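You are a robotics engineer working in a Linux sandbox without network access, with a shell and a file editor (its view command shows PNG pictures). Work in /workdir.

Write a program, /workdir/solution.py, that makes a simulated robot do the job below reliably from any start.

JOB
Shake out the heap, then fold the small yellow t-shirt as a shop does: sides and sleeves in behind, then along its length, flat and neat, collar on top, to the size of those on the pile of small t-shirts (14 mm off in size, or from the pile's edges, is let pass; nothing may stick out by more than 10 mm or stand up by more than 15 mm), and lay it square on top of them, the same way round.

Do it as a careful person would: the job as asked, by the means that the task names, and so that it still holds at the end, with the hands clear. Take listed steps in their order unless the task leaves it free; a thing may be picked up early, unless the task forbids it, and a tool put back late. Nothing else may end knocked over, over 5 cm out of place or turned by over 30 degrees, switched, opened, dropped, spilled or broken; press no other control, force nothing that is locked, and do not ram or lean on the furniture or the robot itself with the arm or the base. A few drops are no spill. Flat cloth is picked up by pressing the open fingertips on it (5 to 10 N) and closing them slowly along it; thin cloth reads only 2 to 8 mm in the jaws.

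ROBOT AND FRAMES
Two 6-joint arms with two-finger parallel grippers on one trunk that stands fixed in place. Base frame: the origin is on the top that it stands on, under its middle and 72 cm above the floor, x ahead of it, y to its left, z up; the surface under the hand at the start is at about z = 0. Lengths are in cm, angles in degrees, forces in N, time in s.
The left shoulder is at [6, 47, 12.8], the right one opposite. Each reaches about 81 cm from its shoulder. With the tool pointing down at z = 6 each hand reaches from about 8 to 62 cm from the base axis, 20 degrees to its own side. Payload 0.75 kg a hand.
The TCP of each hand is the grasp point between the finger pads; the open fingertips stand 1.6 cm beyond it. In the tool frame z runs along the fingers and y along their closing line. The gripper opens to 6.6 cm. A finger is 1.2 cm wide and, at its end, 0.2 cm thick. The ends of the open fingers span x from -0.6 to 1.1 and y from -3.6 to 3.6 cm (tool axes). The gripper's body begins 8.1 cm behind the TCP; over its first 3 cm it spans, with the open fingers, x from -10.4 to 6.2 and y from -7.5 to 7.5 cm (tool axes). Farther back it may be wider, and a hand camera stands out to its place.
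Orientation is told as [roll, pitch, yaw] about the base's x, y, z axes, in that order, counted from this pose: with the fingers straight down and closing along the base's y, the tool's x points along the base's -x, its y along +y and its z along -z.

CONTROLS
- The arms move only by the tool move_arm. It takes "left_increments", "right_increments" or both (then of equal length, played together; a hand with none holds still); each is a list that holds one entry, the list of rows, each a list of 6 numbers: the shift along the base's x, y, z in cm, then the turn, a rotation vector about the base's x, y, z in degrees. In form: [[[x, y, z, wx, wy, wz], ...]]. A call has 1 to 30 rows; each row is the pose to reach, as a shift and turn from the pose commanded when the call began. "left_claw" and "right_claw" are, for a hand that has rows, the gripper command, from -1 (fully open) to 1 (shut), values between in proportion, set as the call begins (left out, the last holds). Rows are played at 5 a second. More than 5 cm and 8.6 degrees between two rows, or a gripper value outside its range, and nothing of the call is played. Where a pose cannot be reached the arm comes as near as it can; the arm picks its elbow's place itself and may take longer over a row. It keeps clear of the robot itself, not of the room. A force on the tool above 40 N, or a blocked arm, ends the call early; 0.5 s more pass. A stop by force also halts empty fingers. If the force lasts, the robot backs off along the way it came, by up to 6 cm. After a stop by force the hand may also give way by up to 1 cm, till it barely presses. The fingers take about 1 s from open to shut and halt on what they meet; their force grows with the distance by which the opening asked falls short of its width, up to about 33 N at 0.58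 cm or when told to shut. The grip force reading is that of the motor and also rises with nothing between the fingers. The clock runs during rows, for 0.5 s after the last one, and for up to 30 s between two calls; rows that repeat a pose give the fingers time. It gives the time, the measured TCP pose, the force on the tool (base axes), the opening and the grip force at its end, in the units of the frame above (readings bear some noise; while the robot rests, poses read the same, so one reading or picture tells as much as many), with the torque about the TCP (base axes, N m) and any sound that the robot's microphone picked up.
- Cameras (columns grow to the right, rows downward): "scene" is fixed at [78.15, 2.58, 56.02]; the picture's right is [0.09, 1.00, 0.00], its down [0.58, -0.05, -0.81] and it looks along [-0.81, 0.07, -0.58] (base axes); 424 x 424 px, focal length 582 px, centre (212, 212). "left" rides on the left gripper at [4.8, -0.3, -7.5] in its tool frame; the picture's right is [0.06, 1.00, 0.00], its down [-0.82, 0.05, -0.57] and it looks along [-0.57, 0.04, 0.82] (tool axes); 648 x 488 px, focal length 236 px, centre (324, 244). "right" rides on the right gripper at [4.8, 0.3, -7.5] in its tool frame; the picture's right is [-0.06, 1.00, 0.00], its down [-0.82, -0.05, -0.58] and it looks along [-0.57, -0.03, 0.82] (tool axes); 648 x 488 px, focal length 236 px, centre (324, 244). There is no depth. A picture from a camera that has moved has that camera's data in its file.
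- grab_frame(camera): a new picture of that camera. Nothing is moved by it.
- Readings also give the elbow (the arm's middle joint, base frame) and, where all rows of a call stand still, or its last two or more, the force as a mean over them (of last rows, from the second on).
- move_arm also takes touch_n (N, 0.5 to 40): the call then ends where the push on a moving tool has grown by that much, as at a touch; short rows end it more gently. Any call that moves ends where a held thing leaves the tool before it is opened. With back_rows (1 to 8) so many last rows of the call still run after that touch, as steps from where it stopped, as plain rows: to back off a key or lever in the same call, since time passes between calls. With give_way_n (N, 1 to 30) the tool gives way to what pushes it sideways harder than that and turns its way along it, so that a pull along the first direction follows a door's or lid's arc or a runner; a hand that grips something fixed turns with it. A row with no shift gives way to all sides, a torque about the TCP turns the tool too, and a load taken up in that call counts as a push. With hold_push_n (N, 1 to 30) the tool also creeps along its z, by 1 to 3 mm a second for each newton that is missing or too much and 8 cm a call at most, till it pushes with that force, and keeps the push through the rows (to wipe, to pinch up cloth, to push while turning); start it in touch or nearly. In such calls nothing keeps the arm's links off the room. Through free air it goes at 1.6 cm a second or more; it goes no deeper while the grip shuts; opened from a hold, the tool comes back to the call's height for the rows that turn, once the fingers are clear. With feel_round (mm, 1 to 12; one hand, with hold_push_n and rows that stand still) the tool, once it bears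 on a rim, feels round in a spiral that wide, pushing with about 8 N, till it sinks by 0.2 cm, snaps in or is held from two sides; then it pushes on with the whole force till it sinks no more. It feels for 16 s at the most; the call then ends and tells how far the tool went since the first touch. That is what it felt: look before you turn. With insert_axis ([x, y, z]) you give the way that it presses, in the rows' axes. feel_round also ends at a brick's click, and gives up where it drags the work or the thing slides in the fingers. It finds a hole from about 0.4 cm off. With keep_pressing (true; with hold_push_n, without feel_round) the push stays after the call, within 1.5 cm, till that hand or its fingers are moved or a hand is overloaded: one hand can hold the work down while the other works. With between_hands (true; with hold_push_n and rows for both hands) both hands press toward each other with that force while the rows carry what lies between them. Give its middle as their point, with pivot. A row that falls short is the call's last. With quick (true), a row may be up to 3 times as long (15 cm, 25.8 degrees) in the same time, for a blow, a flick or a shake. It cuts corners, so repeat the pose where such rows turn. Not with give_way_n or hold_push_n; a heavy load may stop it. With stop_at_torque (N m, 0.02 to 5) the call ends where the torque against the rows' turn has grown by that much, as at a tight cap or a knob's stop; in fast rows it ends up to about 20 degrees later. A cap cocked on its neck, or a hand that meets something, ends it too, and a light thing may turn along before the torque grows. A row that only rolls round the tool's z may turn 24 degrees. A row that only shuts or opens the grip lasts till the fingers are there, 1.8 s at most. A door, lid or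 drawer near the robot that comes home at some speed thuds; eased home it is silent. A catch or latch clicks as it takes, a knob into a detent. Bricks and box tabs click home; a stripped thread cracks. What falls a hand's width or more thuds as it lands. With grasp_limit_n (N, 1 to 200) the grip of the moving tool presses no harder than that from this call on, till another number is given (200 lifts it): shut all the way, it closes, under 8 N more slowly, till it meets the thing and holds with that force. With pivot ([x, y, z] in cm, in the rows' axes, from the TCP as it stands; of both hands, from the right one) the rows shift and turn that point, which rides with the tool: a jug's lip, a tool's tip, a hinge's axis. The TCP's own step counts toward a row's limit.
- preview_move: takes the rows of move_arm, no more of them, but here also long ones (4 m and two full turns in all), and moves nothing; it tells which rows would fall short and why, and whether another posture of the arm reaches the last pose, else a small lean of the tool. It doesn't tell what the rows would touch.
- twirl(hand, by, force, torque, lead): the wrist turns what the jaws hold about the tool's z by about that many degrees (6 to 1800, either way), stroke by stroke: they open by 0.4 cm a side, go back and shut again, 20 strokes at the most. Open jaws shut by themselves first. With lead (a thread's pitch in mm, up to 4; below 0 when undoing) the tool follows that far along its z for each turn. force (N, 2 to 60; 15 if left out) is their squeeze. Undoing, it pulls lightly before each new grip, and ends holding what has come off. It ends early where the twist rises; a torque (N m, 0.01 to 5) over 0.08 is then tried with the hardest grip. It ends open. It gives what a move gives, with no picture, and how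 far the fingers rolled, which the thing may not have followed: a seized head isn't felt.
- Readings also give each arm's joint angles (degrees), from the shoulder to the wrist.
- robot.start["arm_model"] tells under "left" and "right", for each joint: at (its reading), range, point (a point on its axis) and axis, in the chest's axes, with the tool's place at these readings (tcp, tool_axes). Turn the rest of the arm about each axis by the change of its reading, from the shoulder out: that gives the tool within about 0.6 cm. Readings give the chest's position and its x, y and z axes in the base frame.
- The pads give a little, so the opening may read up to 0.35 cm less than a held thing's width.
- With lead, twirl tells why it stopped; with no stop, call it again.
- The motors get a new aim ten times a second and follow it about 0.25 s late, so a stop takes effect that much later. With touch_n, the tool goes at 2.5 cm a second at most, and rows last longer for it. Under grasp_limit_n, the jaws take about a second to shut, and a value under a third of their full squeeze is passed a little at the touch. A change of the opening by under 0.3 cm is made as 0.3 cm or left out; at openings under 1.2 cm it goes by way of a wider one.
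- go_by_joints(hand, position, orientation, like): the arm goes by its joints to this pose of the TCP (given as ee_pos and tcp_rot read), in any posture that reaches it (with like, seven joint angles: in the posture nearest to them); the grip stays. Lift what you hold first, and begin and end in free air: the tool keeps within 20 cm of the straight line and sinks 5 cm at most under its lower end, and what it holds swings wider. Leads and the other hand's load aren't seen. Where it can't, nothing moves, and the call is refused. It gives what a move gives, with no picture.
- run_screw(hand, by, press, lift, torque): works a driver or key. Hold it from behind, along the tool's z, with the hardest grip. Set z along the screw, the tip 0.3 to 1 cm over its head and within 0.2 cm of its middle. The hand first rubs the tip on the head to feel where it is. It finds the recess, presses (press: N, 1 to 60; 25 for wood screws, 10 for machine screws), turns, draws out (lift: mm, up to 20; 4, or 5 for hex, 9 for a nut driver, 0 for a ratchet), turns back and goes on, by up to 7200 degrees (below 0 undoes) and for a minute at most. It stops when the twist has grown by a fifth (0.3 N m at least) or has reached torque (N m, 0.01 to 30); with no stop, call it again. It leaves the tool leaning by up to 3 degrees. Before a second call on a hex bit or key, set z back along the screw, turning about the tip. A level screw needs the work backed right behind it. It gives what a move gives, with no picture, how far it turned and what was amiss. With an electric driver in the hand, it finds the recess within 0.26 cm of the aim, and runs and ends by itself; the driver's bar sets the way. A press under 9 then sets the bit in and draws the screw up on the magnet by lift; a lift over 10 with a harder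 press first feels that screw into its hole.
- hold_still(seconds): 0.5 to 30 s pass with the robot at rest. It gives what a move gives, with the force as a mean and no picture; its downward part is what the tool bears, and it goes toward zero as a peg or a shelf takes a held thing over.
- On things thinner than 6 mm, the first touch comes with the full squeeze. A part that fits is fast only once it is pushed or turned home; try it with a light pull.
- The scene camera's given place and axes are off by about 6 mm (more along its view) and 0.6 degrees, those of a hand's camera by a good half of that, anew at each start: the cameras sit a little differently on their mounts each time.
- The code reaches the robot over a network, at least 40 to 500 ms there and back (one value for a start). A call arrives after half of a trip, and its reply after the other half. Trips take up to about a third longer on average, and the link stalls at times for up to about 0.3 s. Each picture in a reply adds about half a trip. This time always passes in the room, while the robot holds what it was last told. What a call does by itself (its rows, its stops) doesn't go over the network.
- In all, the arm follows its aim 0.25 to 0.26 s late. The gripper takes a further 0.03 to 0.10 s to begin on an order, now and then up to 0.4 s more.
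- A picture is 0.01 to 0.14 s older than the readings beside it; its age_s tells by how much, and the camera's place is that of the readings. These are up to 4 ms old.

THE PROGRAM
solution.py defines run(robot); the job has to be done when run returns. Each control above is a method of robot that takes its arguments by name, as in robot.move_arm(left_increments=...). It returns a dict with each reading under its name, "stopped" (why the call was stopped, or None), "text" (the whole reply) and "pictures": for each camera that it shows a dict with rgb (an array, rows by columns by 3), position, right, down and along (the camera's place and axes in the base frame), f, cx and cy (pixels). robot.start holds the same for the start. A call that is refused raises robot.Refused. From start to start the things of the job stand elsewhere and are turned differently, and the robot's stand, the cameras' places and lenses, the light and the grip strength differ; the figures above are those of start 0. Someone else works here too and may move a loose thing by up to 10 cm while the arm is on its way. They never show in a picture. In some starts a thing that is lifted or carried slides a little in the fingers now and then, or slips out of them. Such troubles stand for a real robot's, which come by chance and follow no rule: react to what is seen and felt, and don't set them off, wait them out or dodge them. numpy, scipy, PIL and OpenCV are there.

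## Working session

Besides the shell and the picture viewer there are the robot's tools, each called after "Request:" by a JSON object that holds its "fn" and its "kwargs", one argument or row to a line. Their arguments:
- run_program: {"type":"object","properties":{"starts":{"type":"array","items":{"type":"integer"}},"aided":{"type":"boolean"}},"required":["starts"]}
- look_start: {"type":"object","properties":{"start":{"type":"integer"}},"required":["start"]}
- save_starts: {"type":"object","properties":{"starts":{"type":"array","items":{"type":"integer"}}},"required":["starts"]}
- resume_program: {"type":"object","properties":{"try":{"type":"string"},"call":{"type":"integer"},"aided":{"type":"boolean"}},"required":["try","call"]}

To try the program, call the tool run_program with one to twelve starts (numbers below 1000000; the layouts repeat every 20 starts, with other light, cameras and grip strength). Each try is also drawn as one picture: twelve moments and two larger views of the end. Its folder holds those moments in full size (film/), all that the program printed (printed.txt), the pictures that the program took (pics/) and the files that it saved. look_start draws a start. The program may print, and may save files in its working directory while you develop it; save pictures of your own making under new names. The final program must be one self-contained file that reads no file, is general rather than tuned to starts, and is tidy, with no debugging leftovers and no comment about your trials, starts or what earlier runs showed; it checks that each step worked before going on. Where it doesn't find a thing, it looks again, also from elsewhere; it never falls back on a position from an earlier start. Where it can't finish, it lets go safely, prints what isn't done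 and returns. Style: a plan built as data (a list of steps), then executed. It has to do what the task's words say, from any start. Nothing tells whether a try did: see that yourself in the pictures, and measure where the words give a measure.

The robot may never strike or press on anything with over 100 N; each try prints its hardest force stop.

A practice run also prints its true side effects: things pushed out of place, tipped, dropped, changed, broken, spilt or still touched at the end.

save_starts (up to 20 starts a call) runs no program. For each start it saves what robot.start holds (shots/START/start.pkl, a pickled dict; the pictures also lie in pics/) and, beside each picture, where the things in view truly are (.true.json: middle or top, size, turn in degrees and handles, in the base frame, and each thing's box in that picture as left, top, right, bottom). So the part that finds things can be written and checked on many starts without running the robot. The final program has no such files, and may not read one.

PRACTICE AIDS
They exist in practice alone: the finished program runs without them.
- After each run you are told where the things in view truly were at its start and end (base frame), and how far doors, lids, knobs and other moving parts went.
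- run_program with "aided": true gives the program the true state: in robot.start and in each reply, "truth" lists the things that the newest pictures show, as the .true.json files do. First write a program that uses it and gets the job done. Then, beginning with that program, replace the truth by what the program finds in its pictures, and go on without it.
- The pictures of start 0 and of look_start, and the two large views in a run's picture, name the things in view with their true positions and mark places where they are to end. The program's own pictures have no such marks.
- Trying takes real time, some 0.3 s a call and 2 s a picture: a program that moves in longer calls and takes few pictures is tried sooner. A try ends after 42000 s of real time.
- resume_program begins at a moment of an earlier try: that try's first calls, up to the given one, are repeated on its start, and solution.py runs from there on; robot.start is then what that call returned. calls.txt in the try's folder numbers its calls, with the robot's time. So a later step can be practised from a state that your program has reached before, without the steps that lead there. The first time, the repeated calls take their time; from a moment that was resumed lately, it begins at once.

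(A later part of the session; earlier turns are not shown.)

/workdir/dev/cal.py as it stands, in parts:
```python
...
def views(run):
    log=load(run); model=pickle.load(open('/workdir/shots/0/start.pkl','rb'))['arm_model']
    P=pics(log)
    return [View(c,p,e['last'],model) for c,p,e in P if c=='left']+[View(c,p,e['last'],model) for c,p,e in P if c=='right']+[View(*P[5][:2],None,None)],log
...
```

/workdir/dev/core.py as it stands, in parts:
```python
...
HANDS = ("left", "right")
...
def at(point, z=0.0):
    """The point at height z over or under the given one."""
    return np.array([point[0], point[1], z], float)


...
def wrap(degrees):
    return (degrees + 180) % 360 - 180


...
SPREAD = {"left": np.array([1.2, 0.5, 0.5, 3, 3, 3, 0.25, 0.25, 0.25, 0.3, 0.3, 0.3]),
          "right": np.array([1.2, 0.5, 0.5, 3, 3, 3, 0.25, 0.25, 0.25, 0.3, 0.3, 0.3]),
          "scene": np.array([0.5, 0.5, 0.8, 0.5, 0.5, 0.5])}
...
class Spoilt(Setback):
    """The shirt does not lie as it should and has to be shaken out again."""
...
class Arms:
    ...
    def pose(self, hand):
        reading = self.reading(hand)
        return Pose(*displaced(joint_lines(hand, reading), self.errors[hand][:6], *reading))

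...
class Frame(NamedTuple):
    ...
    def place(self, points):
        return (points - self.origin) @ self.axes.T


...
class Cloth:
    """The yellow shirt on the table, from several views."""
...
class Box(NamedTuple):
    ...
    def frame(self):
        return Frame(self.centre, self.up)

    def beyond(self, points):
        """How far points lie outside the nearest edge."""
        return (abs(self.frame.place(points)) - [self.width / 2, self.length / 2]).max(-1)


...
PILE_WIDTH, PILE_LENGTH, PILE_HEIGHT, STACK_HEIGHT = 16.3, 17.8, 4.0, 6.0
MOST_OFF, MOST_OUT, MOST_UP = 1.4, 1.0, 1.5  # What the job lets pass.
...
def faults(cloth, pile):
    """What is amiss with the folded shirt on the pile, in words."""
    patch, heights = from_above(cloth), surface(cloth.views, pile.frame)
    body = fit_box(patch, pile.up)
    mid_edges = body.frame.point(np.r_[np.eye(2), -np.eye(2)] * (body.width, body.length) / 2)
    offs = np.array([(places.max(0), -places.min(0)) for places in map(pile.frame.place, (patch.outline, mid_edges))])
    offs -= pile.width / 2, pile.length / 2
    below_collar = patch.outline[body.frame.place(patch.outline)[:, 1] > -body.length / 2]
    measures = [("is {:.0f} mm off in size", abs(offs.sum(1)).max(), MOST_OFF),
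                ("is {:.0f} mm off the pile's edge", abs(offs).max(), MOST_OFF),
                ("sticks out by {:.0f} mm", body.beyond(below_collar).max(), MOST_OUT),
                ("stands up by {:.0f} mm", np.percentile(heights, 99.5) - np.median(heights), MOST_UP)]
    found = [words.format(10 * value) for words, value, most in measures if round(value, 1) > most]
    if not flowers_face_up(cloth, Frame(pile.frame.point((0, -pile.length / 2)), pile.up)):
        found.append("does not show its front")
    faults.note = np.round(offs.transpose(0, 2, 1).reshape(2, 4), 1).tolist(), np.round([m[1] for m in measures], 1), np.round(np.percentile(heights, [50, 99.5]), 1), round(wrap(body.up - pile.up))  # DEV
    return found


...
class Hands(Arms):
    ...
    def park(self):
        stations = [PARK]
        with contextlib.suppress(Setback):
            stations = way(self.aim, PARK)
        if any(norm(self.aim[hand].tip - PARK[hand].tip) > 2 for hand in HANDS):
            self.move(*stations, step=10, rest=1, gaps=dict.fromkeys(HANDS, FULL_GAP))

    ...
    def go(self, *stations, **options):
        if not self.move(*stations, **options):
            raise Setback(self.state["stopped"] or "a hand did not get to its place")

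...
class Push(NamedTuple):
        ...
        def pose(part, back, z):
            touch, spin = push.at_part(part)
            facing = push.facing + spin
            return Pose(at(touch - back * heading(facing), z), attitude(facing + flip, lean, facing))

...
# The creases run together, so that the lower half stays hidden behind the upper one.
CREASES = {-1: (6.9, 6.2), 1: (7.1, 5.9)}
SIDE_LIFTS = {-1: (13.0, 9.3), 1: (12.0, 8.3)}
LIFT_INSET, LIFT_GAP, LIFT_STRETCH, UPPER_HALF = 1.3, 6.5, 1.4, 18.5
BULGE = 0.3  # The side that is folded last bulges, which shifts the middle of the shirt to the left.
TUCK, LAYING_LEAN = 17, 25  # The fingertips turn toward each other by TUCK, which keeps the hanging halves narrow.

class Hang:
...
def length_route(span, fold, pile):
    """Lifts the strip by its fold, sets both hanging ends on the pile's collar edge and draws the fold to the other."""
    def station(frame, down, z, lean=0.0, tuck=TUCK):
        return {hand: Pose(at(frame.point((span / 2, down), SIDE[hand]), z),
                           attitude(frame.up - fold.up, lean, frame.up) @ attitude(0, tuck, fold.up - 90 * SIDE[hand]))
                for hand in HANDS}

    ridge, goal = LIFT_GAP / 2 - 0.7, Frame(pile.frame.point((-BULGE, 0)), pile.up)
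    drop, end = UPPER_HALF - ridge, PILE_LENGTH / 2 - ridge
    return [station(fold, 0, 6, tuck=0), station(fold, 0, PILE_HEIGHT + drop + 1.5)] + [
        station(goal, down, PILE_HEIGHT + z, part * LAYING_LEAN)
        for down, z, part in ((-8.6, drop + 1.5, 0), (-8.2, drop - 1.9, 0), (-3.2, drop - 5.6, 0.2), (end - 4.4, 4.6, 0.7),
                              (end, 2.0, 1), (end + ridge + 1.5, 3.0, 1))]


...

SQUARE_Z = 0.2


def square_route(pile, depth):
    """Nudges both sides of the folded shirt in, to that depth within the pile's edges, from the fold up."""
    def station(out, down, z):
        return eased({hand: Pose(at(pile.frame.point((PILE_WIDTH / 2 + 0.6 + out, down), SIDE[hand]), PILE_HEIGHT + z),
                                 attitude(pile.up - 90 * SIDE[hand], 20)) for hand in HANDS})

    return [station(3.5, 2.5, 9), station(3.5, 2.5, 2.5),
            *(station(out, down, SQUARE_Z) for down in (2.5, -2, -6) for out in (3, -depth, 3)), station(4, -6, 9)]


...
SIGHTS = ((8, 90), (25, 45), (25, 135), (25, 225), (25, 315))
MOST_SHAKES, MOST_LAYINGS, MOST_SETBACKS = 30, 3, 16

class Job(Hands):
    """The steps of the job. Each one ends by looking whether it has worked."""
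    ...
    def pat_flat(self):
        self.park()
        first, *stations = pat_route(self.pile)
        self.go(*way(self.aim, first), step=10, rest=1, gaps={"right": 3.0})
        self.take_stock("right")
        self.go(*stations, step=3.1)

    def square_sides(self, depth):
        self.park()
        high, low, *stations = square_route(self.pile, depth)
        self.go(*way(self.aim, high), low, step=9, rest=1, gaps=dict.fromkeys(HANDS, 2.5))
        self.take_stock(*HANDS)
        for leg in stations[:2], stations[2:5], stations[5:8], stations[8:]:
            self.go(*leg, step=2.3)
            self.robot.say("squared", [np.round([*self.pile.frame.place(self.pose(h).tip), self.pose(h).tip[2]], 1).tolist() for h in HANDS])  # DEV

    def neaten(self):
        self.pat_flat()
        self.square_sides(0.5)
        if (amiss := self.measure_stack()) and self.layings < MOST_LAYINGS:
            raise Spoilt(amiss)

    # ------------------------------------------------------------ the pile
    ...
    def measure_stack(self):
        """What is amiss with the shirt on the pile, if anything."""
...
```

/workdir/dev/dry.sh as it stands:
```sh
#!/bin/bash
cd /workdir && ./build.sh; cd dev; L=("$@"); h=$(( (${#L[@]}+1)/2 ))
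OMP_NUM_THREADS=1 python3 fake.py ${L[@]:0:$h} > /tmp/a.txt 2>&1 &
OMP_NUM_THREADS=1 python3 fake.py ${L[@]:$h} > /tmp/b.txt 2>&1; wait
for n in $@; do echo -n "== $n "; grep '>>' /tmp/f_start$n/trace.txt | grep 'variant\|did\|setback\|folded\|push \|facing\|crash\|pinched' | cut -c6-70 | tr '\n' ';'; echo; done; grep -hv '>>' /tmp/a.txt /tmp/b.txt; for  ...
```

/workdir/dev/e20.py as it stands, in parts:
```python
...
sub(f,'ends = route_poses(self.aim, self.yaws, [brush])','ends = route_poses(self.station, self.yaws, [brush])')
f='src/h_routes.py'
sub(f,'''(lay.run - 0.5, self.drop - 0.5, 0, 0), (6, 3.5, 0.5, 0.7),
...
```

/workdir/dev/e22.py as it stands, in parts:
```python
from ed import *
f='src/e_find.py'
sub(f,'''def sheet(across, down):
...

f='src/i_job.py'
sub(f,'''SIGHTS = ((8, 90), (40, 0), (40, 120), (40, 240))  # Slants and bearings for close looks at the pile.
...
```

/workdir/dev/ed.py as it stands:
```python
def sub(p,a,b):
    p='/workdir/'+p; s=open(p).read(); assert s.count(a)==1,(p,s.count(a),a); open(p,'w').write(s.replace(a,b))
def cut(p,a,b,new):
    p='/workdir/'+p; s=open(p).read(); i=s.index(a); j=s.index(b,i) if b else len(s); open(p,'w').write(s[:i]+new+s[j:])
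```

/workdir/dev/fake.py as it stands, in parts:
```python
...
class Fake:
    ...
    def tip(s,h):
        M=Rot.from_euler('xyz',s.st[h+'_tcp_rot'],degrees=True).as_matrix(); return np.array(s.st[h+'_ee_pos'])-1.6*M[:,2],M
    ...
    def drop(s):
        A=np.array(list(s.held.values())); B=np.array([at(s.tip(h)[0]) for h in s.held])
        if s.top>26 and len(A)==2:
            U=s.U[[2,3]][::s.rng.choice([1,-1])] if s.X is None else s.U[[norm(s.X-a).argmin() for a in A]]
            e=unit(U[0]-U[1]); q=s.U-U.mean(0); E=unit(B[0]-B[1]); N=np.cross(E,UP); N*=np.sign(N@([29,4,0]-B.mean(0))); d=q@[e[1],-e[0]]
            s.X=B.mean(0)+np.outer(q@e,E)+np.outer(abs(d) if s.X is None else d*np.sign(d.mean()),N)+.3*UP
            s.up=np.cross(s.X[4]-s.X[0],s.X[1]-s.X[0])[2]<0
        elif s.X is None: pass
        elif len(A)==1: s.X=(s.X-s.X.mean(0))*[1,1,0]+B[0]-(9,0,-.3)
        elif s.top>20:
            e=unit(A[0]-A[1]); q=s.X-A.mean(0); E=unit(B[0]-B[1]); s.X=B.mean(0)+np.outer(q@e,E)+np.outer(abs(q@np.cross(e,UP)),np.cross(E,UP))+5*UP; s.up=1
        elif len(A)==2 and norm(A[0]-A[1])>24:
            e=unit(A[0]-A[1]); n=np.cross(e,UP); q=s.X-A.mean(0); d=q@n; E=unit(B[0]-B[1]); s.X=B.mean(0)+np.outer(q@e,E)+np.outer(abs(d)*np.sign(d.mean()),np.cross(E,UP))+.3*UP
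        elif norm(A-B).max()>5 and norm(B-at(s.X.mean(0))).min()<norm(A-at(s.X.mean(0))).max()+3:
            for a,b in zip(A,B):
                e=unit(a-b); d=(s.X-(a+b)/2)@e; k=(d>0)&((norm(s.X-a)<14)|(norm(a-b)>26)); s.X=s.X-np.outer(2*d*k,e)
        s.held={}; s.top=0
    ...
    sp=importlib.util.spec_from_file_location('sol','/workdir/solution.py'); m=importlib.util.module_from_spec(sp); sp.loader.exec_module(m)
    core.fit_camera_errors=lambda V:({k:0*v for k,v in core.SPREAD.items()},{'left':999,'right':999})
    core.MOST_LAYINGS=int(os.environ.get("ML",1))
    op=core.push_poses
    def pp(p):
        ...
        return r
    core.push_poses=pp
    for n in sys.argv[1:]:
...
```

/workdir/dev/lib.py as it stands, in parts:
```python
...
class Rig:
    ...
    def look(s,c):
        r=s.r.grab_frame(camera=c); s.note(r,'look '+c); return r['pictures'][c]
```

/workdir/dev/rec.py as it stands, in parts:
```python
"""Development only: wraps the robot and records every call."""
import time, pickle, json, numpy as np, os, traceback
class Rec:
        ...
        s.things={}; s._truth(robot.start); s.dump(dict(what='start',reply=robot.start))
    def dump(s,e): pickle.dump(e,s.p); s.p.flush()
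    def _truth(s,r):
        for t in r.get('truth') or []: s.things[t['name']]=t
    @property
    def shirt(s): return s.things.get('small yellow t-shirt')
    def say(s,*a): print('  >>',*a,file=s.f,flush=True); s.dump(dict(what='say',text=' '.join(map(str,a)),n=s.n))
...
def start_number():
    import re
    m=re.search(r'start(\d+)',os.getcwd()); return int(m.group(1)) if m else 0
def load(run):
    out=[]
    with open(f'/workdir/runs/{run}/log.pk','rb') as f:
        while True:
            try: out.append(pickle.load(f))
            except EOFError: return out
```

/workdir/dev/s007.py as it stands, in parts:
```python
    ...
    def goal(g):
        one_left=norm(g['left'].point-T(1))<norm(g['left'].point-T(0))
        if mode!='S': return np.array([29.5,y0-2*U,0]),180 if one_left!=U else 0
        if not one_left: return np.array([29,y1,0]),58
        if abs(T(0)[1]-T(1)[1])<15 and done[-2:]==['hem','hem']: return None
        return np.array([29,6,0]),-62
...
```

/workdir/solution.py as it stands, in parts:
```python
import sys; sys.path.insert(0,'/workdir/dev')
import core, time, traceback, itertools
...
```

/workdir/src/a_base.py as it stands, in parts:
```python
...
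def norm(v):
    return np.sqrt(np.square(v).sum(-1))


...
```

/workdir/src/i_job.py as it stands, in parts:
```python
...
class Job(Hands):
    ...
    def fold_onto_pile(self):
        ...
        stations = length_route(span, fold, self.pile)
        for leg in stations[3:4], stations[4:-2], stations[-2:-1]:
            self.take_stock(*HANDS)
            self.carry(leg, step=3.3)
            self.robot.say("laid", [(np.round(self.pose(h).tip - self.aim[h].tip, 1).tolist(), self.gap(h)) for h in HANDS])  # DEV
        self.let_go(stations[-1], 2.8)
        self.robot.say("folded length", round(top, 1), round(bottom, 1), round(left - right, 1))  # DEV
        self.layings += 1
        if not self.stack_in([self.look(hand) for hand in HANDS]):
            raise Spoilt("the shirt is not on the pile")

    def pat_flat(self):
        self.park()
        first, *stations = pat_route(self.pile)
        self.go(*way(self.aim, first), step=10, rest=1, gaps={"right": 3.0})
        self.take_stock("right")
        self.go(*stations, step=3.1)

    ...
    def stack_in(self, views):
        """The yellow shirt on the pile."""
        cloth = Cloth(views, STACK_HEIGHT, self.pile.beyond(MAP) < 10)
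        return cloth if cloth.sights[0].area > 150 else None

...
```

```bash
cd /workdir && cat > /tmp/e1.py <<'E'
import sys; sys.path.insert(0,'/workdir/dev')
from ed import *
sub('src/h_routes.py','CREASES = {-1: (6.9, 6.2), 1: (7.1, 5.9)}','CREASES = {-1: (7.1, 6.6), 1: (7.3, 6.3)}')
sub('src/h_routes.py','= 1.3, 6.5, 1.4, 18.5','= 1.4, 6.5, 1.4, 17.9')
sub('src/h_routes.py','TUCK, LAYING_LEAN = 17, 25','TUCK, LAYING_LEAN = 22, 25')
sub('src/h_routes.py','drop, end = UPPER_HALF - ridge, PILE_LENGTH / 2 - ridge','drop, end = UPPER_HALF - ridge, PILE_LENGTH / 2 - ridge - 0.25')
sub('src/h_routes.py','((-8.6, drop + 1.5, 0), (-8.2, drop - 1.9, 0), (-3.2, drop - 5.6, 0.2)','((-8.4, drop + 1.5, 0), (-8.0, drop - 1.9, 0), (-3.1, drop - 5.5, 0.2)')
sub('src/h_routes.py','SQUARE_Z = 0.2\n\n\n','')
sub('src/h_routes.py','station(out, down, SQUARE_Z)','station(out, down, 0.25 + depth / 2)')
sub('src/i_job.py','''        self.pat_flat()
        self.square_sides(0.5)
        if (amiss := self.measure_stack()) and self.layings < MOST_LAYINGS:
            raise Spoilt(amiss)
''','''        for depth in NUDGES:
            self.pat_flat()
            self.square_sides(depth)
            if not (amiss := self.measure_stack()):
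                return
        if self.layings < MOST_LAYINGS:
            raise Spoilt(amiss)
''')
sub('src/i_job.py','''        for leg in stations[:2], stations[2:5], stations[5:8], stations[8:]:
            self.go(*leg, step=2.3)
            self.robot.say("squared", [np.round([*self.pile.frame.place(self.pose(h).tip), self.pose(h).tip[2]], 1).tolist() for h in HANDS])  # DEV
''','''        self.go(*stations, step=2.3)
''')
sub('src/i_job.py','MOST_SHAKES, MOST_LAYINGS, MOST_SETBACKS = 30, 3, 16','NUDGES = (0.4, 0.8)  # How deep the sides of the folded shirt are nudged in, and once more if that is not enough.\nMOST_SHAKES, MOST_LAYINGS, MOST_SETBACKS = 30, 4, 16')
sub('src/e_find.py','np.percentile(heights, 99.5) - np.median(heights), MOST_UP','np.percentile(heights, 99.5) - min(np.median(heights), STACK_HEIGHT), MOST_UP')
sub('dev/rec.py',"    def dump(s,e): pickle.dump(e,s.p); s.p.flush()","""    def dump(s,e):
        if (e.get('reply') or {}).get('pictures'):
            e=dict(e,reply=dict(e['reply'],pictures={c:dict(p,rgb=cv2.imencode('.jpg',p['rgb'][...,::-1],[cv2.IMWRITE_JPEG_QUALITY,96,cv2.IMWRITE_JPEG_SAMPLING_FACTOR,cv2.IMWRITE_JPEG_SAMPLING_FACTOR_444])[1]) for c,p in e['reply']['pictures'].items() if e['what']!='move_arm'}))
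        pickle.dump(e,s.p); s.p.flush()""")
sub('dev/rec.py','import time, pickle,','import cv2, time, pickle,')
sub('dev/rec.py',"""            try: out.append(pickle.load(f))
            except EOFError: return out""","""            try: out.append(pickle.load(f))
            except EOFError: return out
            for p in ((out[-1].get('reply') or {}).get('pictures') or {}).values():
                if p['rgb'].ndim<3: p['rgb']=np.ascontiguousarray(cv2.imdecode(p['rgb'],1)[...,::-1])""")
sub('dev/fake.py',"    core.fit_camera_errors=lambda","    m.fit_camera_errors=core.fit_camera_errors=lambda")
sub('dev/fake.py',"    core.MOST_LAYINGS=int","    m.MOST_LAYINGS=core.MOST_LAYINGS=int")
sub('dev/fake.py',"    op=core.push_poses","    op=m.push_poses")
sub('dev/fake.py',"    core.push_poses=pp","    m.push_poses=core.push_poses=pp")
E
python3 /tmp/e1.py
cat > dev/wrap.py <<'E'


STARTS=[150,151,152,153,154,155,156,157,158,159,160,161]
run_job=run
def run(robot):
    global UPPER_HALF, TUCK
    R=Rec(robot,limit=200); n=start_number(); k=STARTS.index(n) if n in STARTS else n%12
    TUCK=(22,26)[k%2]; UPPER_HALF=(17.9,17.9,17.5)[k%3]
    R.say('variant',TUCK,UPPER_HALF)
    try: run_job(R)
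    except TimeoutError: R.say('timeout')
    except Exception: R.say('crash',traceback.format_exc())
E
cat > build.sh <<'E'
#!/bin/sh
# build.sh [final]
cd /workdir; cat src/[a-z]_*.py > dev/core.py
if [ "$1" = final ]; then grep -v '# DEV$' dev/core.py > solution.py
else (cat dev/core.py; sed '/^def load/,$d' dev/rec.py; cat dev/wrap.py) > solution.py; fi
E
./build.sh; time dev/dry.sh 150 151 152 153
```

```text
== 150 variant 22 17.9;facing None [30.  6.  0.] 90;facing None [24.  0.  0.] 90;did hem;facing True [30.  6.  0.] 90;did hem;folded -1;folded 1;push right [ 30. -17.] 22 risk 0.34;pinched [0.4, 0.4] {'left': (np.float64(-78.0779163954651), 20), ;folded length -0.0 34.7 14.7;push right [ 36.2 -32.7] 37 risk 0.34;
== 151 variant 26 17.9;facing None [30.  6.  0.] 90;facing None [30.  0.  0.] 90;did hem;facing True [30.  6.  0.] 90;did hem;folded -1;folded 1;push right [ 32. -16.] 19 risk 0.51;pinched [0.4, 0.4] {'left': (np.float64(-77.75856271994536), 20),;folded length 0.1 34.7 14.7;setback fold the  the shirt is not on the pile;push right [ 36.9 -30.6] -6 risk 0.51;did (ends) 36;facing False [30.  6.  0.] 90;did swap;did hem;folded -1;folded 1;push right [ 32. -16.] 19 risk 0.51;pinched [0.4, 0.4] {'left': (np.float64(-77.18495076074436), 20),;folded length -0.1 34.7 14.6;setback fold the  the shirt is not on the pile;push right [ 36.9 -30.6] -6 risk 0.5;did (ends) 36;did (ends) 36;did hem;folded -1;folded 1;push right [ 32. -16.] 19 risk 0.51;pinched [0.4, 0.4] {'left': (np.float64(-77.32716608549717), 20),;folded length 0.1 34.7 14.6;setback fold the  the shirt is not on the pile;push right [ 36.9 -30.6] -6 risk 0.51;did (ends) 36;did (ends) 36;did hem;folded -1;folded 1;push right [ 32. -16.] 19 risk 0.51;pinched [0.4, 0.4] {'left': (np.float64(-77.7763814835703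), 20), ;folded length 0.1 34.7 14.6;setback fold the  the shirt is not on the pile;push right [ 36.9 -30.6] -6 risk 0.51;did (ends) 36;facing False [30.  6.  0.] 90;did swap;did hem;folded -1;folded 1;push right [ 32. -16.] 20 risk 0.5;pinched [0.4, 0.4] {'left': (np.float64(-77.26382601373084), 20),;folded length -0.0 34.7 14.6;setback fold the  the shirt is not on the pile;push right [ 36.9 -30.6] -6 risk 0.5;did (ends) 36;did (ends) 36;did hem;folded -1;folded 1;push right [ 32. -16.] 20 risk 0.5;pinched [0.4, 0.4] {'left': (np.float64(-77.32424849216164), 20),;folded length -0.0 34.7 14.7;setback fold the  the shirt is not on the pile;push right [ 36.9 -30.6] -6 risk 0.5;did (ends) 36;facing False [30.  6.  0.] 90;did swap;did hem;folded -1;folded 1;push right [ 32. -16.] 19 risk 0.52;pinched [0.4, 0.4] {'left': (np.float64(-77.87789445926171), 20),;folded length 0.1 34.7 14.6;setback fold the  the shirt is not on the pile;push right [ 36.9 -30.6] -6 risk 0.51;did (ends) 36;facing False [30.  6.  0.] 90;did swap;did hem;folded -1;folded 1;push right [ 32. -16.] 19 risk 0.51;pinched [0.4, 0.4] {'left': (np.float64(-77.69954057740489), 20),;folded length -0.0 34.7 14.6;setback fold the  the shirt is not on the pile;push right [ 36.9 -30.6] -6 risk 0.51;did (ends) 36;facing False [30.  6.  0.] 90;did swap;did hem;folded -1;folded 1;push right [ 32. -15.] 19 risk 0.47;pinched [0.4, 0.4] {'left': (np.float64(-77.84363934712977), 20),;folded length -0.0 34.7 14.6;setback fold the  the shirt is not on the pile;push right [ 36.9 -30.6] -6 risk 0.47;did (ends) 36;facing False [30.  6.  0.] 90;did swap;did hem;folded -1;folded 1;push right [ 32. -16.] 19 risk 0.52;pinched [0.4, 0.4] {'left': (np.float64(-77.9926552798085), 20), ;folded length 0.1 34.7 14.6;setback fold the  the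 shirt is not on the pile;push right [ 36.9 -30.6] -6 risk 0.51;did (ends) 36;setback shake the the shirt will not lie flat;setback shake the the shirt will not lie flat;setback shake the the shirt will not lie flat;setback shake the the shirt will not lie flat;setback shake the the shirt will not lie flat;setback shake the the shirt will not lie flat;
== 152 variant 22 17.5;facing None [30.  6.  0.] 90;facing None [30.  0.  0.] 90;did hem;facing True [30.  6.  0.] 90;did hem;folded -1;folded 1;push right [ 30. -17.] 19 risk 0.96;pinched [0.4, 0.4] {'left': (np.float64(-77.23578546224357), 20),;folded length 0.0 34.7 14.7;push right [ 29.1 -32.9] 19 risk 0.97;
== 153 variant 26 17.9;facing None [30.  0.  0.] 110;facing None [30.  6.  0.] 110;did hem;facing True [30.  0.  0.] 110;did hem;folded -1;folded 1;push right [ 31. -15.] 13 risk 0.35;pinched [0.4, 0.4] {'left': (np.float64(-77.51637517474228), 20),;folded length 0.0 34.7 14.6;setback fold the  the shirt is not on the pile;push right [ 36.2 -42.6] -7 risk 0.35;did (ends) 36;did (ends) 36;did hem;folded -1;folded 1;push right [ 31. -15.] 13 risk 0.35;pinched [0.4, 0.4] {'left': (np.float64(-77.8608814533693), 20), ;folded length 0.0 34.7 14.7;setback fold the  the shirt is not on the pile;push right [ 36.2 -42.6] -7 risk 0.35;did (ends) 36;did (ends) 36;did hem;folded -1;folded 1;push right [ 31. -15.] 13 risk 0.34;pinched [0.4, 0.4] {'left': (np.float64(-77.31360214215388), 20),;folded length 0.0 34.7 14.6;setback fold the  the shirt is not on the pile;push right [ 36.2 -42.6] -7 risk 0.34;did (ends) 36;did hem;folded -1;folded 1;push right [ 31. -15.] 13 risk 0.34;pinched [0.4, 0.4] {'left': (np.float64(-77.85586558830171), 20),;folded length 0.0 34.7 14.6;setback fold the  the shirt is not on the pile;push right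 [ 36.2 -42.6] -7 risk 0.34;did (ends) 36;did (ends) 36;did hem;folded -1;folded 1;push right [ 31. -15.] 13 risk 0.35;pinched [0.4, 0.4] {'left': (np.float64(-77.70056012285835), 20),;folded length -0.0 34.7 14.7;setback fold the  the shirt is not on the pile;push right [ 36.2 -42.6] -7 risk 0.35;did (ends) 36;did (ends) 36;did hem;folded -1;folded 1;push right [ 31. -15.] 13 risk 0.34;pinched [0.4, 0.4] {'left': (np.float64(-77.7459474058921), 20), ;folded length 0.1 34.7 14.7;setback fold the  the shirt is not on the pile;push right [ 36.2 -42.6] -7 risk 0.35;did (ends) 36;facing False [30.  0.  0.] 110;did swap;did hem;folded -1;folded 1;push right [ 31. -15.] 13 risk 0.35;pinched [0.4, 0.4] {'left': (np.float64(-77.68097330306927), 20),;folded length 0.0 34.7 14.7;setback fold the  the shirt is not on the pile;push right [ 36.2 -42.6] -7 risk 0.36;did (ends) 36;did (ends) 36;did (ends) 36;did swap;did hem;folded -1;folded 1;push right [ 31. -15.] 13 risk 0.34;pinched [0.4, 0.4] {'left': (np.float64(-77.81174873497561), 20),;folded length 0.1 34.7 14.7;setback fold the  the shirt is not on the pile;push right [ 36.2 -42.6] -7 risk 0.35;did (ends) 36;did (ends) 36;did swap;did hem;folded -1;folded 1;push right [ 31. -15.] 12 risk 0.36;pinched [0.4, 0.4] {'left': (np.float64(-77.73017582275669), 20),;folded length 0.0 34.7 14.6;setback fold the  the shirt is not on the pile;push right [ 36.2 -42.6] -7 risk 0.36;did (ends) 36;did (ends) 36;setback shake the the shirt will not lie flat;setback shake the the shirt will not lie flat;setback shake the the shirt will not lie flat;setback shake the the shirt will not lie flat;setback shake the the shirt will not lie flat;setback shake the the shirt will not lie flat;setback shake the the shirt will not lie flat;
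Not done: the folded shirt is 19 mm off in size and is 28 mm off the pile's edge
150 t 220 off [2. 1. 2.]
Could not fold the shirt along its length onto the pile: the shirt is not on the pile
Could not fold the shirt along its length onto the pile: the shirt is not on the pile
Could not fold the shirt along its length onto the pile: the shirt is not on the pile
Could not fold the shirt along its length onto the pile: the shirt is not on the pile
Could not fold the shirt along its length onto the pile: the shirt is not on the pile
Could not fold the shirt along its length onto the pile: the shirt is not on the pile
Could not fold the shirt along its length onto the pile: the shirt is not on the pile
Could not fold the shirt along its length onto the pile: the shirt is not on the pile
Could not fold the shirt along its length onto the pile: the shirt is not on the pile
Could not fold the shirt along its length onto the pile: the shirt is not on the pile
Could not shake the shirt out and lay it face up: the shirt will not lie flat
Could not shake the shirt out and lay it face up: the shirt will not lie flat
Could not shake the shirt out and lay it face up: the shirt will not lie flat
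Could not shake the shirt out and lay it face up: the shirt will not lie flat
Could not shake the shirt out and lay it face up: the shirt will not lie flat
Could not shake the shirt out and lay it face up: the shirt will not lie flat
Not done: shake the shirt out and lay it face up; fold one side and its sleeve in behind; fold the other side and its sleeve in behind; slide the pile to where both hands reach it; fold the shirt along its length onto the pile; pat the shirt flat and neat; slide the pile back to its place; look the finished pile over
151 t 1537 off [ 7.6 34.1 -2.7]
Not done: the folded shirt is 19 mm off in size and is 26 mm off the pile's edge
152 t 220 off [2.2 0.3 2. ]
Could not fold the shirt along its length onto the pile: the shirt is not on the pile
Could not fold the shirt along its length onto the pile: the shirt is not on the pile
Could not fold the shirt along its length onto the pile: the shirt is not on the pile
Could not fold the shirt along its length onto the pile: the shirt is not on the pile
Could not fold the shirt along its length onto the pile: the shirt is not on the pile
Could not fold the shirt along its length onto the pile: the shirt is not on the pile
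Could not fold the shirt along its length onto the pile: the shirt is not on the pile
Could not fold the shirt along its length onto the pile: the shirt is not on the pile
Could not fold the shirt along its length onto the pile: the shirt is not on the pile
Could not shake the shirt out and lay it face up: the shirt will not lie flat
Could not shake the shirt out and lay it face up: the shirt will not lie flat
Could not shake the shirt out and lay it face up: the shirt will not lie flat
Could not shake the shirt out and lay it face up: the shirt will not lie flat
Could not shake the shirt out and lay it face up: the shirt will not lie flat
Could not shake the shirt out and lay it face up: the shirt will not lie flat
Could not shake the shirt out and lay it face up: the shirt will not lie flat
Not done: shake the shirt out and lay it face up; fold one side and its sleeve in behind; fold the other side and its sleeve in behind; slide the pile to where both hands reach it; fold the shirt along its length onto the pile; pat the shirt flat and neat; slide the pile back to its place; look the finished pile over
153 t 1456 off [ 6.1 46.8 -2.7]
real	1m7.620s
user	2m8.723s
sys	0m0.864s
```

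```bash
cd /workdir && cat > /tmp/e2.py <<'E'
import sys; sys.path.insert(0,'/workdir/dev')
from ed import *
sub('src/i_job.py','''        if not self.stack_in([self.look(hand) for hand in HANDS]):
''','''        self.park()
        if not self.stack_in([self.look("right")]):
''')
sub('dev/dry.sh',"| tr '\\n' ';'; echo;","| head -22 | tr '\\n' ';'; echo;")
sub('dev/dry.sh',"grep -hv '>>' /tmp/a.txt /tmp/b.txt;","grep -hv '>>' /tmp/a.txt /tmp/b.txt | uniq | cut -c1-200;")
E
python3 /tmp/e2.py; time dev/dry.sh 150 151 152 153 154 155 156 157 158 159 160 161
```

```text
== 150 variant 22 17.9;facing None [30.  6.  0.] 90;facing None [24.  0.  0.] 90;did hem;facing True [30.  6.  0.] 90;did hem;folded -1;folded 1;push right [ 30. -17.] 22 risk 0.34;pinched [0.4, 0.4] {'left': (np.float64(-78.0779163954651), 20), ;folded length -0.0 34.7 14.7;push right [ 36.2 -32.7] 37 risk 0.34;
== 151 variant 26 17.9;facing None [30.  6.  0.] 90;facing None [30.  0.  0.] 90;did hem;facing True [30.  6.  0.] 90;did hem;folded -1;folded 1;push right [ 32. -16.] 19 risk 0.51;pinched [0.4, 0.4] {'left': (np.float64(-77.75856271994536), 20),;folded length 0.1 34.7 14.7;setback pat the s the shirt is not on the pile;push right [ 36.9 -30.6] -6 risk 0.51;did (ends) 36;did hem;folded -1;folded 1;push right [ 32. -16.] 19 risk 0.51;pinched [0.4, 0.4] {'left': (np.float64(-77.44857318235361), 20),;folded length 0.0 34.7 14.7;setback pat the s the shirt is not on the pile;push right [ 36.9 -30.6] -6 risk 0.5;
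== 152 variant 22 17.5;facing None [30.  6.  0.] 90;facing None [30.  0.  0.] 90;did hem;facing True [30.  6.  0.] 90;did hem;folded -1;folded 1;push right [ 30. -17.] 19 risk 0.96;pinched [0.4, 0.4] {'left': (np.float64(-77.23578546224357), 20),;folded length 0.0 34.7 14.7;push right [ 29.1 -32.9] 19 risk 0.97;
== 153 variant 26 17.9;facing None [30.  0.  0.] 110;facing None [30.  6.  0.] 110;did hem;facing True [30.  0.  0.] 110;did hem;folded -1;folded 1;push right [ 31. -15.] 13 risk 0.35;pinched [0.4, 0.4] {'left': (np.float64(-77.51637517474228), 20),;folded length 0.0 34.7 14.6;setback pat the s the shirt is not on the pile;push right [ 36.2 -42.6] -7 risk 0.35;did (ends) 36;did (ends) 36;did hem;folded -1;folded 1;push right [ 31. -15.] 13 risk 0.34;pinched [0.4, 0.4] {'left': (np.float64(-77.27844343832544), 20),;folded length 0.2 34.7 14.6;setback pat the s the shirt is not on the pile;
== 154 variant 22 17.9;facing None [30.  6.  0.] 70;facing None [24.  0.  0.] 70;did hem;facing False [30.  6.  0.] 70;did swap;did hem;folded -1;folded 1;push right [ 31. -16.] 17 risk 0.22;pinched [0.4, 0.4] {'left': (np.float64(-77.92954289159397), 20),;folded length 0.0 34.7 14.6;push right [ 36.5 -41.6] 17 risk 0.23;
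== 155 variant 26 17.5;facing None [30.  6.  0.] 110;facing None [30. 12.  0.] 110;did hem;facing False [30.  6.  0.] 110;did swap;did hem;folded -1;folded 1;push right [ 30. -17.] 19 risk 0.48;pinched [0.4, 0.4] {'left': (np.float64(-77.55063385006432), 20),;folded length 0.1 34.7 14.7;setback pat the s the shirt is not on the pile;push right [ 29.2 -41. ] -1 risk 0.48;did (ends) 36;did (ends) 36;did swap;did hem;folded -1;folded 1;push right [ 30. -17.] 19 risk 0.48;pinched [0.4, 0.4] {'left': (np.float64(-77.99017959681872), 20),;
== 156 variant 22 17.9;facing None [30.  6.  0.] 90;facing None [30. 12.  0.] 90;did hem;facing True [30.  6.  0.] 90;did hem;folded -1;folded 1;push right [ 32. -14.] 14 risk 0.65;pinched [0.4, 0.4] {'left': (np.float64(-77.26642462089406), 20),;folded length -0.0 34.7 14.6;push right [ 33.6 -31.3] -31 risk 0.65;
== 157 variant 26 17.9;facing None [30.  6.  0.] 90;facing None [30. 12.  0.] 90;did hem;facing False [30.  6.  0.] 90;did swap;did hem;folded -1;folded 1;push right [ 33. -14.] 13 risk 0.93;pinched [0.4, 0.4] {'left': (np.float64(-77.73226118794572), 20),;folded length -0.0 34.7 14.6;setback pat the s the shirt is not on the pile;push right [ 35.3 -25.9] -32 risk 0.93;did (ends) 36;did (ends) 36;did hem;folded -1;folded 1;push right [ 33. -14.] 13 risk 0.93;pinched [0.4, 0.4] {'left': (np.float64(-77.217424090851), 20), ';folded length 0.0 34.7 14.7;
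== 158 variant 22 17.5;facing None [30.  6.  0.] 110;facing None [36.  0.  0.] 110;did hem;facing False [30.  6.  0.] 110;did swap;did hem;folded -1;folded 1;push right [ 31. -15.] 11 risk 0.28;pinched [0.4, 0.4] {'left': (np.float64(-77.57743085167299), 20),;folded length 0.0 34.7 14.6;push right [ 34.7 -31.8] 1 risk 0.27;
== 159 variant 26 17.9;facing None [30.  6.  0.] 90;facing None [36. 12.  0.] 90;did hem;facing True [30.  6.  0.] 90;did hem;folded -1;folded 1;push right [ 30. -17.] 21 risk 0.92;pinched [0.4, 0.4] {'left': (np.float64(-77.85502868984395), 20),;folded length -0.0 34.7 14.7;setback pat the s the shirt is not on the pile;push right [ 29.1 -35.2] 16 risk 0.92;did (ends) 36;did (ends) 36;did hem;folded -1;folded 1;push right [ 30. -17.] 21 risk 0.91;pinched [0.4, 0.4] {'left': (np.float64(-77.1613412381924), 20), ;folded length 0.0 34.7 14.6;push right [ 29.1 -35.2] 16 risk 0.92;
== 160 variant 22 17.9;facing None [30.  6.  0.] 90;facing None [30.  0.  0.] 90;did hem;facing False [30.  6.  0.] 90;did swap;did hem;folded -1;folded 1;push right [ 31. -14.] 13 risk 0.68;pinched [0.4, 0.4] {'left': (np.float64(-77.63215616189962), 20),;folded length 0.1 34.8 14.6;push right [ 29.  -26.8] -22 risk 0.68;
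== 161 variant 26 17.5;facing None [30.  6.  0.] 110;facing None [36.  0.  0.] 90;did hem;facing True [30.  6.  0.] 110;did hem;folded -1;folded 1;push right [ 31. -15.] 13 risk 0.27;pinched [0.4, 0.4] {'left': (np.float64(-78.05685023359771), 20),;folded length 0.0 34.7 14.7;setback pat the s the shirt is not on the pile;push right [ 27.6 -42.1] -17 risk 0.27;did (ends) 36;did (ends) 36;did hem;folded -1;folded 1;push right [ 31. -15.] 13 risk 0.27;pinched [0.4, 0.4] {'left': (np.float64(-77.73046839807232), 20),;folded length 0.1 34.7 14.7;setback pat the s the shirt is not on the pile;
Not done: the folded shirt is 19 mm off in size and is 28 mm off the pile's edge
150 t 220 off [2. 1. 2.]
Could not pat the shirt flat and neat: the shirt is not on the pile
Could not shake the shirt out and lay it face up: the shirt will not lie flat
Not done: shake the shirt out and lay it face up; fold one side and its sleeve in behind; fold the other side and its sleeve in behind; slide the pile to where both hands reach it; fold the shirt alon
151 t 2006 off [ 5.5 34.8 -2.7]
Not done: the folded shirt is 19 mm off in size and is 26 mm off the pile's edge
152 t 220 off [2.2 0.3 2. ]
Could not pat the shirt flat and neat: the shirt is not on the pile
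Not done: the folded shirt is 20 mm off in size and is 28 mm off the pile's edge
153 t 581 off [ 2.6 -0.6  2. ]
Not done: the folded shirt is 18 mm off in size and is 25 mm off the pile's edge
154 t 242 off [2.4 0.4 2. ]
Could not pat the shirt flat and neat: the shirt is not on the pile
Could not shake the shirt out and lay it face up: the shirt will not lie flat
Not done: shake the shirt out and lay it face up; fold one side and its sleeve in behind; fold the other side and its sleeve in behind; slide the pile to where both hands reach it; fold the shirt alon
155 t 2035 off [ 0.2 45.6 -2.7]
Not done: the folded shirt is 19 mm off in size and is 29 mm off the pile's edge
156 t 221 off [ 1.7 -1.5  2. ]
Could not pat the shirt flat and neat: the shirt is not on the pile
Not done: the folded shirt is 19 mm off in size and is 29 mm off the pile's edge
157 t 425 off [ 1.7 -1.5  2. ]
Not done: the folded shirt is 19 mm off in size and is 27 mm off the pile's edge
158 t 240 off [ 2.5 -0.1  2. ]
Could not pat the shirt flat and neat: the shirt is not on the pile
Not done: the folded shirt is 19 mm off in size and is 28 mm off the pile's edge
159 t 405 off [2.4 0.3 2. ]
Not done: the folded shirt is 19 mm off in size and is 31 mm off the pile's edge
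160 t 239 off [ 2.  -1.3  2. ]
Could not pat the shirt flat and neat: the shirt is not on the pile
Could not shake the shirt out and lay it face up: the shirt will not lie flat
Not done: shake the shirt out and lay it face up; fold one side and its sleeve in behind; fold the other side and its sleeve in behind; slide the pile to where both hands reach it; fold the shirt alon
161 t 1898 off [-0.1 52.5 -2.7]
real	2m51.147s
user	4m40.602s
sys	0m1.456s
```

```bash
cd /workdir && cat > /tmp/t.py <<'E'
import sys,os; sys.path.insert(0,'/workdir/dev')
import importlib.util, numpy as np, fake, cv2
sp=importlib.util.spec_from_file_location('sol','/workdir/solution.py'); m=importlib.util.module_from_spec(sp); sp.loader.exec_module(m)
m.fit_camera_errors=lambda V:({k:0*v for k,v in m.SPREAD.items()},{'left':999,'right':999}); m.MOST_LAYINGS=1
op=m.push_poses
def pp(p):
    r=op(p); f.T['folded white t-shirt']=dict(f.T['folded white t-shirt'],centre=list(m.at(p.goal.centre,3)),yaw=p.goal.up-90); return r
m.push_poses=pp
os_=m.Job.stack_in
def si(s,views):
    c=m.Cloth(views,m.STACK_HEIGHT,s.pile.beyond(m.MAP)<10); print(len(views),[round(x.area) for x in c.sights],np.round(s.pile.frame.place(f.X).min(0),1),np.round(s.pile.frame.place(f.X).max(0),1),f.X[:,2].mean())
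    if len(views)>1: cv2.imwrite('/workdir/view/a.jpg',views[0].rgb[...,::-1]); raise TimeoutError
    return os_(s,views)
m.Job.stack_in=si
for n in (150,151):
    os.chdir(f'/tmp/f_start{n}'); f=fake.Fake(n); m.run(f)
E
OMP_NUM_THREADS=1 python3 /tmp/t.py
```

```text
1 [235] [ -7.3 -11.5] [7.  6.2] 5.0
5 [226, 214, 237, 236, 232] [ -7.3 -11.5] [7.  6.2] 5.0
1 [240] [ 11. -22.] [28.4 13. ] 0.29999999999999993
5 [47, 144, 30, 200, 150] [ 11. -22.] [28.4 13. ] 0.29999999999999993
```

```bash
cd /workdir && sed -i 's/elif s.top>20:/elif s.top>17.5:/' dev/fake.py && cat > /tmp/e3.py <<'E'
import sys; sys.path.insert(0,'/workdir/dev')
from ed import *
sub('src/i_job.py','''        if not self.stack_in([self.look("right")]):
''','''        stack = self.stack_in([self.look("right")])
        if not stack or norm(stack.patch.centre - self.pile.centre) > 5:
''')
E
python3 /tmp/e3.py; ./build.sh; OMP_NUM_THREADS=1 python3 /tmp/t.py; grep -A3 'fold_onto_pile' /tmp/f_start151/trace.txt | cut -c1-170 | tail -60
```

```text
1 [235] [ -7.3 -11.5] [7.  6.2] 5.0
5 [226, 214, 237, 236, 232] [ -7.3 -11.5] [7.  6.2] 5.0
1 [240] [ -7.4 -11.6] [6.8 6.1] 5.0
5 [230, 218, 237, 237, 231] [ -7.4 -11.6] [6.8 6.1] 5.0
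#79 fold_onto_pile/take/take/go {'left_claw': -0.9696969696969697, 'right_claw': -0.9696969696969697, 'quick': True} t=102.49999999999999 real=5
      left 11 [np.float64(27.61), np.float64(10.16), np.float64(5.29)] [np.float64(-0.4), np.float64(-18.9), np.float64(-77.6)] F [0.7, -0.1, 0.8] gap 6.5 0.2
      right 11 [np.float64(30.47), np.float64(-1.92), np.float64(6.09)] [np.float64(-1.8), np.float64(19.2), np.float64(-77.6)] F [-0.4, 0.1, 1.2] gap 6.5 0.2
      shirt [[13.6, 1.0, 0.3], [13.3, 0.2, 0.3], [35.4, 12.0, 0.3], [38.7, 0.7, 0.3]] [45.5, 7.3, 0.3] 0.27 6.2
#80 fold_onto_pile/take/take/look {'camera': 'left'} t=None real=5
  >> aim left [27.8 10.   0. ] [-0.  0.  0.] 0.04
#81 fold_onto_pile/take/take/look {'camera': 'right'} t=None real=5
  >> aim right [30.3 -1.6  0. ] [-0.   0.2  0. ] 0.07
#82 fold_onto_pile/take/take/go {} t=103.79999999999998 real=5
      left 3 [np.float64(27.75), np.float64(9.96), np.float64(1.86)] [np.float64(-0.0), np.float64(-20.0), np.float64(-77.8)] F [0.7, -0.1, 0.8] gap 6.5 0.2
      right 3 [np.float64(30.22), np.float64(-1.5), np.float64(1.81)] [np.float64(0.0), np.float64(20.0), np.float64(-77.7)] F [-0.4, 0.1, 1.2] gap 6.5 0.2
      shirt [[13.6, 1.0, 0.3], [13.3, 0.2, 0.3], [35.4, 12.0, 0.3], [38.7, 0.7, 0.3]] [45.5, 7.3, 0.3] 0.27 6.2
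#83 fold_onto_pile/take/take {'left_claw': 1.0, 'right_claw': 1.0, 'hold_push_n': 8.0} t=107.09999999999998 real=5
      left 3 [np.float64(27.75), np.float64(9.96), np.float64(1.86)] [np.float64(-0.0), np.float64(-20.0), np.float64(-77.8)] F [0.7, -0.1, 0.8] gap 0.4 0.2
      right 3 [np.float64(30.22), np.float64(-1.5), np.float64(1.81)] [np.float64(0.0), np.float64(20.0), np.float64(-77.7)] F [-0.4, 0.1, 1.2] gap 0.4 0.2
      shirt [[13.6, 1.0, 0.3], [13.3, 0.2, 0.3], [35.4, 12.0, 0.3], [38.7, 0.7, 0.3]] [45.5, 7.3, 0.3] 0.27 6.2
#84 fold_onto_pile/take/take/go {} t=108.39999999999998 real=5
      left 3 [np.float64(27.95), np.float64(9.67), np.float64(6.2)] [np.float64(0.4), np.float64(-21.0), np.float64(-78.0)] F [0.7, -0.1, 0.8] gap 0.4 0.2
      right 3 [np.float64(30.4), np.float64(-1.23), np.float64(6.26)] [np.float64(0.8), np.float64(20.8), np.float64(-77.4)] F [-0.4, 0.1, 1.2] gap 0.4 0.2
      shirt [[13.6, 1.0, 0.3], [13.3, 0.2, 0.3], [35.4, 12.0, 0.3], [38.7, 0.7, 0.3]] [45.5, 7.3, 0.3] 0.27 6.2
--
#85 fold_onto_pile/carry/go {} t=111.89999999999998 real=5
      left 14 [np.float64(37.55), np.float64(-6.64), np.float64(20.75)] [np.float64(-0.6), np.float64(-44.7), np.float64(-70.1)] F [0.7, -0.1, 0.8] gap 0.4 0.2
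      right 14 [np.float64(42.49), np.float64(-20.38), np.float64(20.78)] [np.float64(-1.4), np.float64(45.2), np.float64(-71.1)] F [-0.4, 0.1, 1.2] gap 0.4 0.2
      shirt [[13.6, 1.0, 0.3], [13.3, 0.2, 0.3], [35.4, 12.0, 0.3], [38.7, 0.7, 0.3]] [45.5, 7.3, 0.3] 0.27 6.2
#86 fold_onto_pile/look {'camera': 'scene'} t=None real=5
#87 fold_onto_pile/<genexpr>/look {'camera': 'left'} t=None real=5
#88 fold_onto_pile/<genexpr>/look {'camera': 'right'} t=None real=5
#89 fold_onto_pile/carry/go {} t=112.79999999999998 real=5
      left 1 [np.float64(37.06), np.float64(-6.6), np.float64(18.27)] [np.float64(-0.2), np.float64(-45.5), np.float64(-70.3)] F [0.7, -0.1, 0.8] gap 0.4 0.2
      right 1 [np.float64(41.66), np.float64(-20.48), np.float64(18.86)] [np.float64(0.2), np.float64(46.0), np.float64(-70.2)] F [-0.4, 0.1, 1.2] gap 0.4 0.2
      shirt [[13.6, 1.0, 0.3], [13.3, 0.2, 0.3], [35.4, 12.0, 0.3], [38.7, 0.7, 0.3]] [45.5, 7.3, 0.3] 0.27 6.2
--
#90 fold_onto_pile/carry/go {} t=114.49999999999999 real=5
      left 5 [np.float64(27.77), np.float64(-10.08), np.float64(9.38)] [np.float64(24.6), np.float64(-42.9), np.float64(-88.0)] F [0.7, -0.1, 0.8] gap 0.4 0.2
      right 5 [np.float64(32.57), np.float64(-23.72), np.float64(9.9)] [np.float64(25.0), np.float64(43.2), np.float64(-52.7)] F [-0.4, 0.1, 1.2] gap 0.4 0.2
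      shirt [[13.6, 1.0, 0.3], [13.3, 0.2, 0.3], [35.4, 12.0, 0.3], [38.7, 0.7, 0.3]] [45.5, 7.3, 0.3] 0.27 6.2
--
#91 fold_onto_pile/carry/go {} t=115.59999999999998 real=5
      left 2 [np.float64(23.59), np.float64(-12.09), np.float64(7.56)] [np.float64(34.3), np.float64(-41.4), np.float64(-94.4)] F [0.7, -0.1, 0.8] gap 0.4 0.2
      right 2 [np.float64(28.33), np.float64(-25.24), np.float64(6.97)] [np.float64(33.9), np.float64(40.7), np.float64(-46.7)] F [-0.4, 0.1, 1.2] gap 0.4 0.2
      shirt [[13.6, 1.0, 0.3], [13.3, 0.2, 0.3], [35.4, 12.0, 0.3], [38.7, 0.7, 0.3]] [45.5, 7.3, 0.3] 0.27 6.2
--
#92 fold_onto_pile/let_go {'left_claw': 0.1515151515151515, 'right_claw': 0.1515151515151515, 'quick': True} t=117.49999999999999 real=5
      left 6 [np.float64(17.25), np.float64(-10.25), np.float64(16.67)] [np.float64(27.7), np.float64(-42.2), np.float64(-90.0)] F [0.7, -0.1, 0.8] gap 2.8 0.2
      right 6 [np.float64(24.67), np.float64(-30.42), np.float64(15.38)] [np.float64(34.7), np.float64(40.1), np.float64(-46.2)] F [-0.4, 0.1, 1.2] gap 2.8 0.2
      shirt [[41.2, -13.1, 5.0], [41.9, -13.6, 5.0], [31.7, -10.0, 5.0], [36.5, -20.7, 5.0]] [42.3, -13.2, 5.0] 0.27 6.2
--
#93 fold_onto_pile/park {'left_claw': -1.0, 'right_claw': -1.0, 'quick': True} t=119.99999999999999 real=5
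      left 9 [np.float64(27.37), np.float64(28.49), np.float64(42.42)] [np.float64(-0.1), np.float64(-15.9), np.float64(-89.6)] F [0.7, -0.1, 0.8] gap 6.6 0.2
      right 9 [np.float64(27.44), np.float64(-20.6), np.float64(41.12)] [np.float64(0.1), np.float64(-14.8), np.float64(89.8)] F [-0.4, 0.1, 1.2] gap 6.6 0.2
      shirt [[41.2, -13.1, 5.0], [41.9, -13.6, 5.0], [31.7, -10.0, 5.0], [36.5, -20.7, 5.0]] [42.3, -13.2, 5.0] 0.27 6.2
#94 fold_onto_pile/look {'camera': 'right'} t=None real=5
#95 neaten/pat_flat/go {'right_claw': 0.09090909090909083, 'quick': True} t=121.69999999999999 real=6
      right 5 [np.float64(35.91), np.float64(-17.87), np.float64(14.68)] [np.float64(-0.6), np.float64(1.0), np.float64(19.5)] F [-0.4, 0.1, 1.2] gap 3.0 0.2
      shirt [[41.2, -13.1, 5.0], [41.9, -13.6, 5.0], [31.7, -10.0, 5.0], [36.5, -20.7, 5.0]] [42.3, -13.2, 5.0] 0.27 6.2
```

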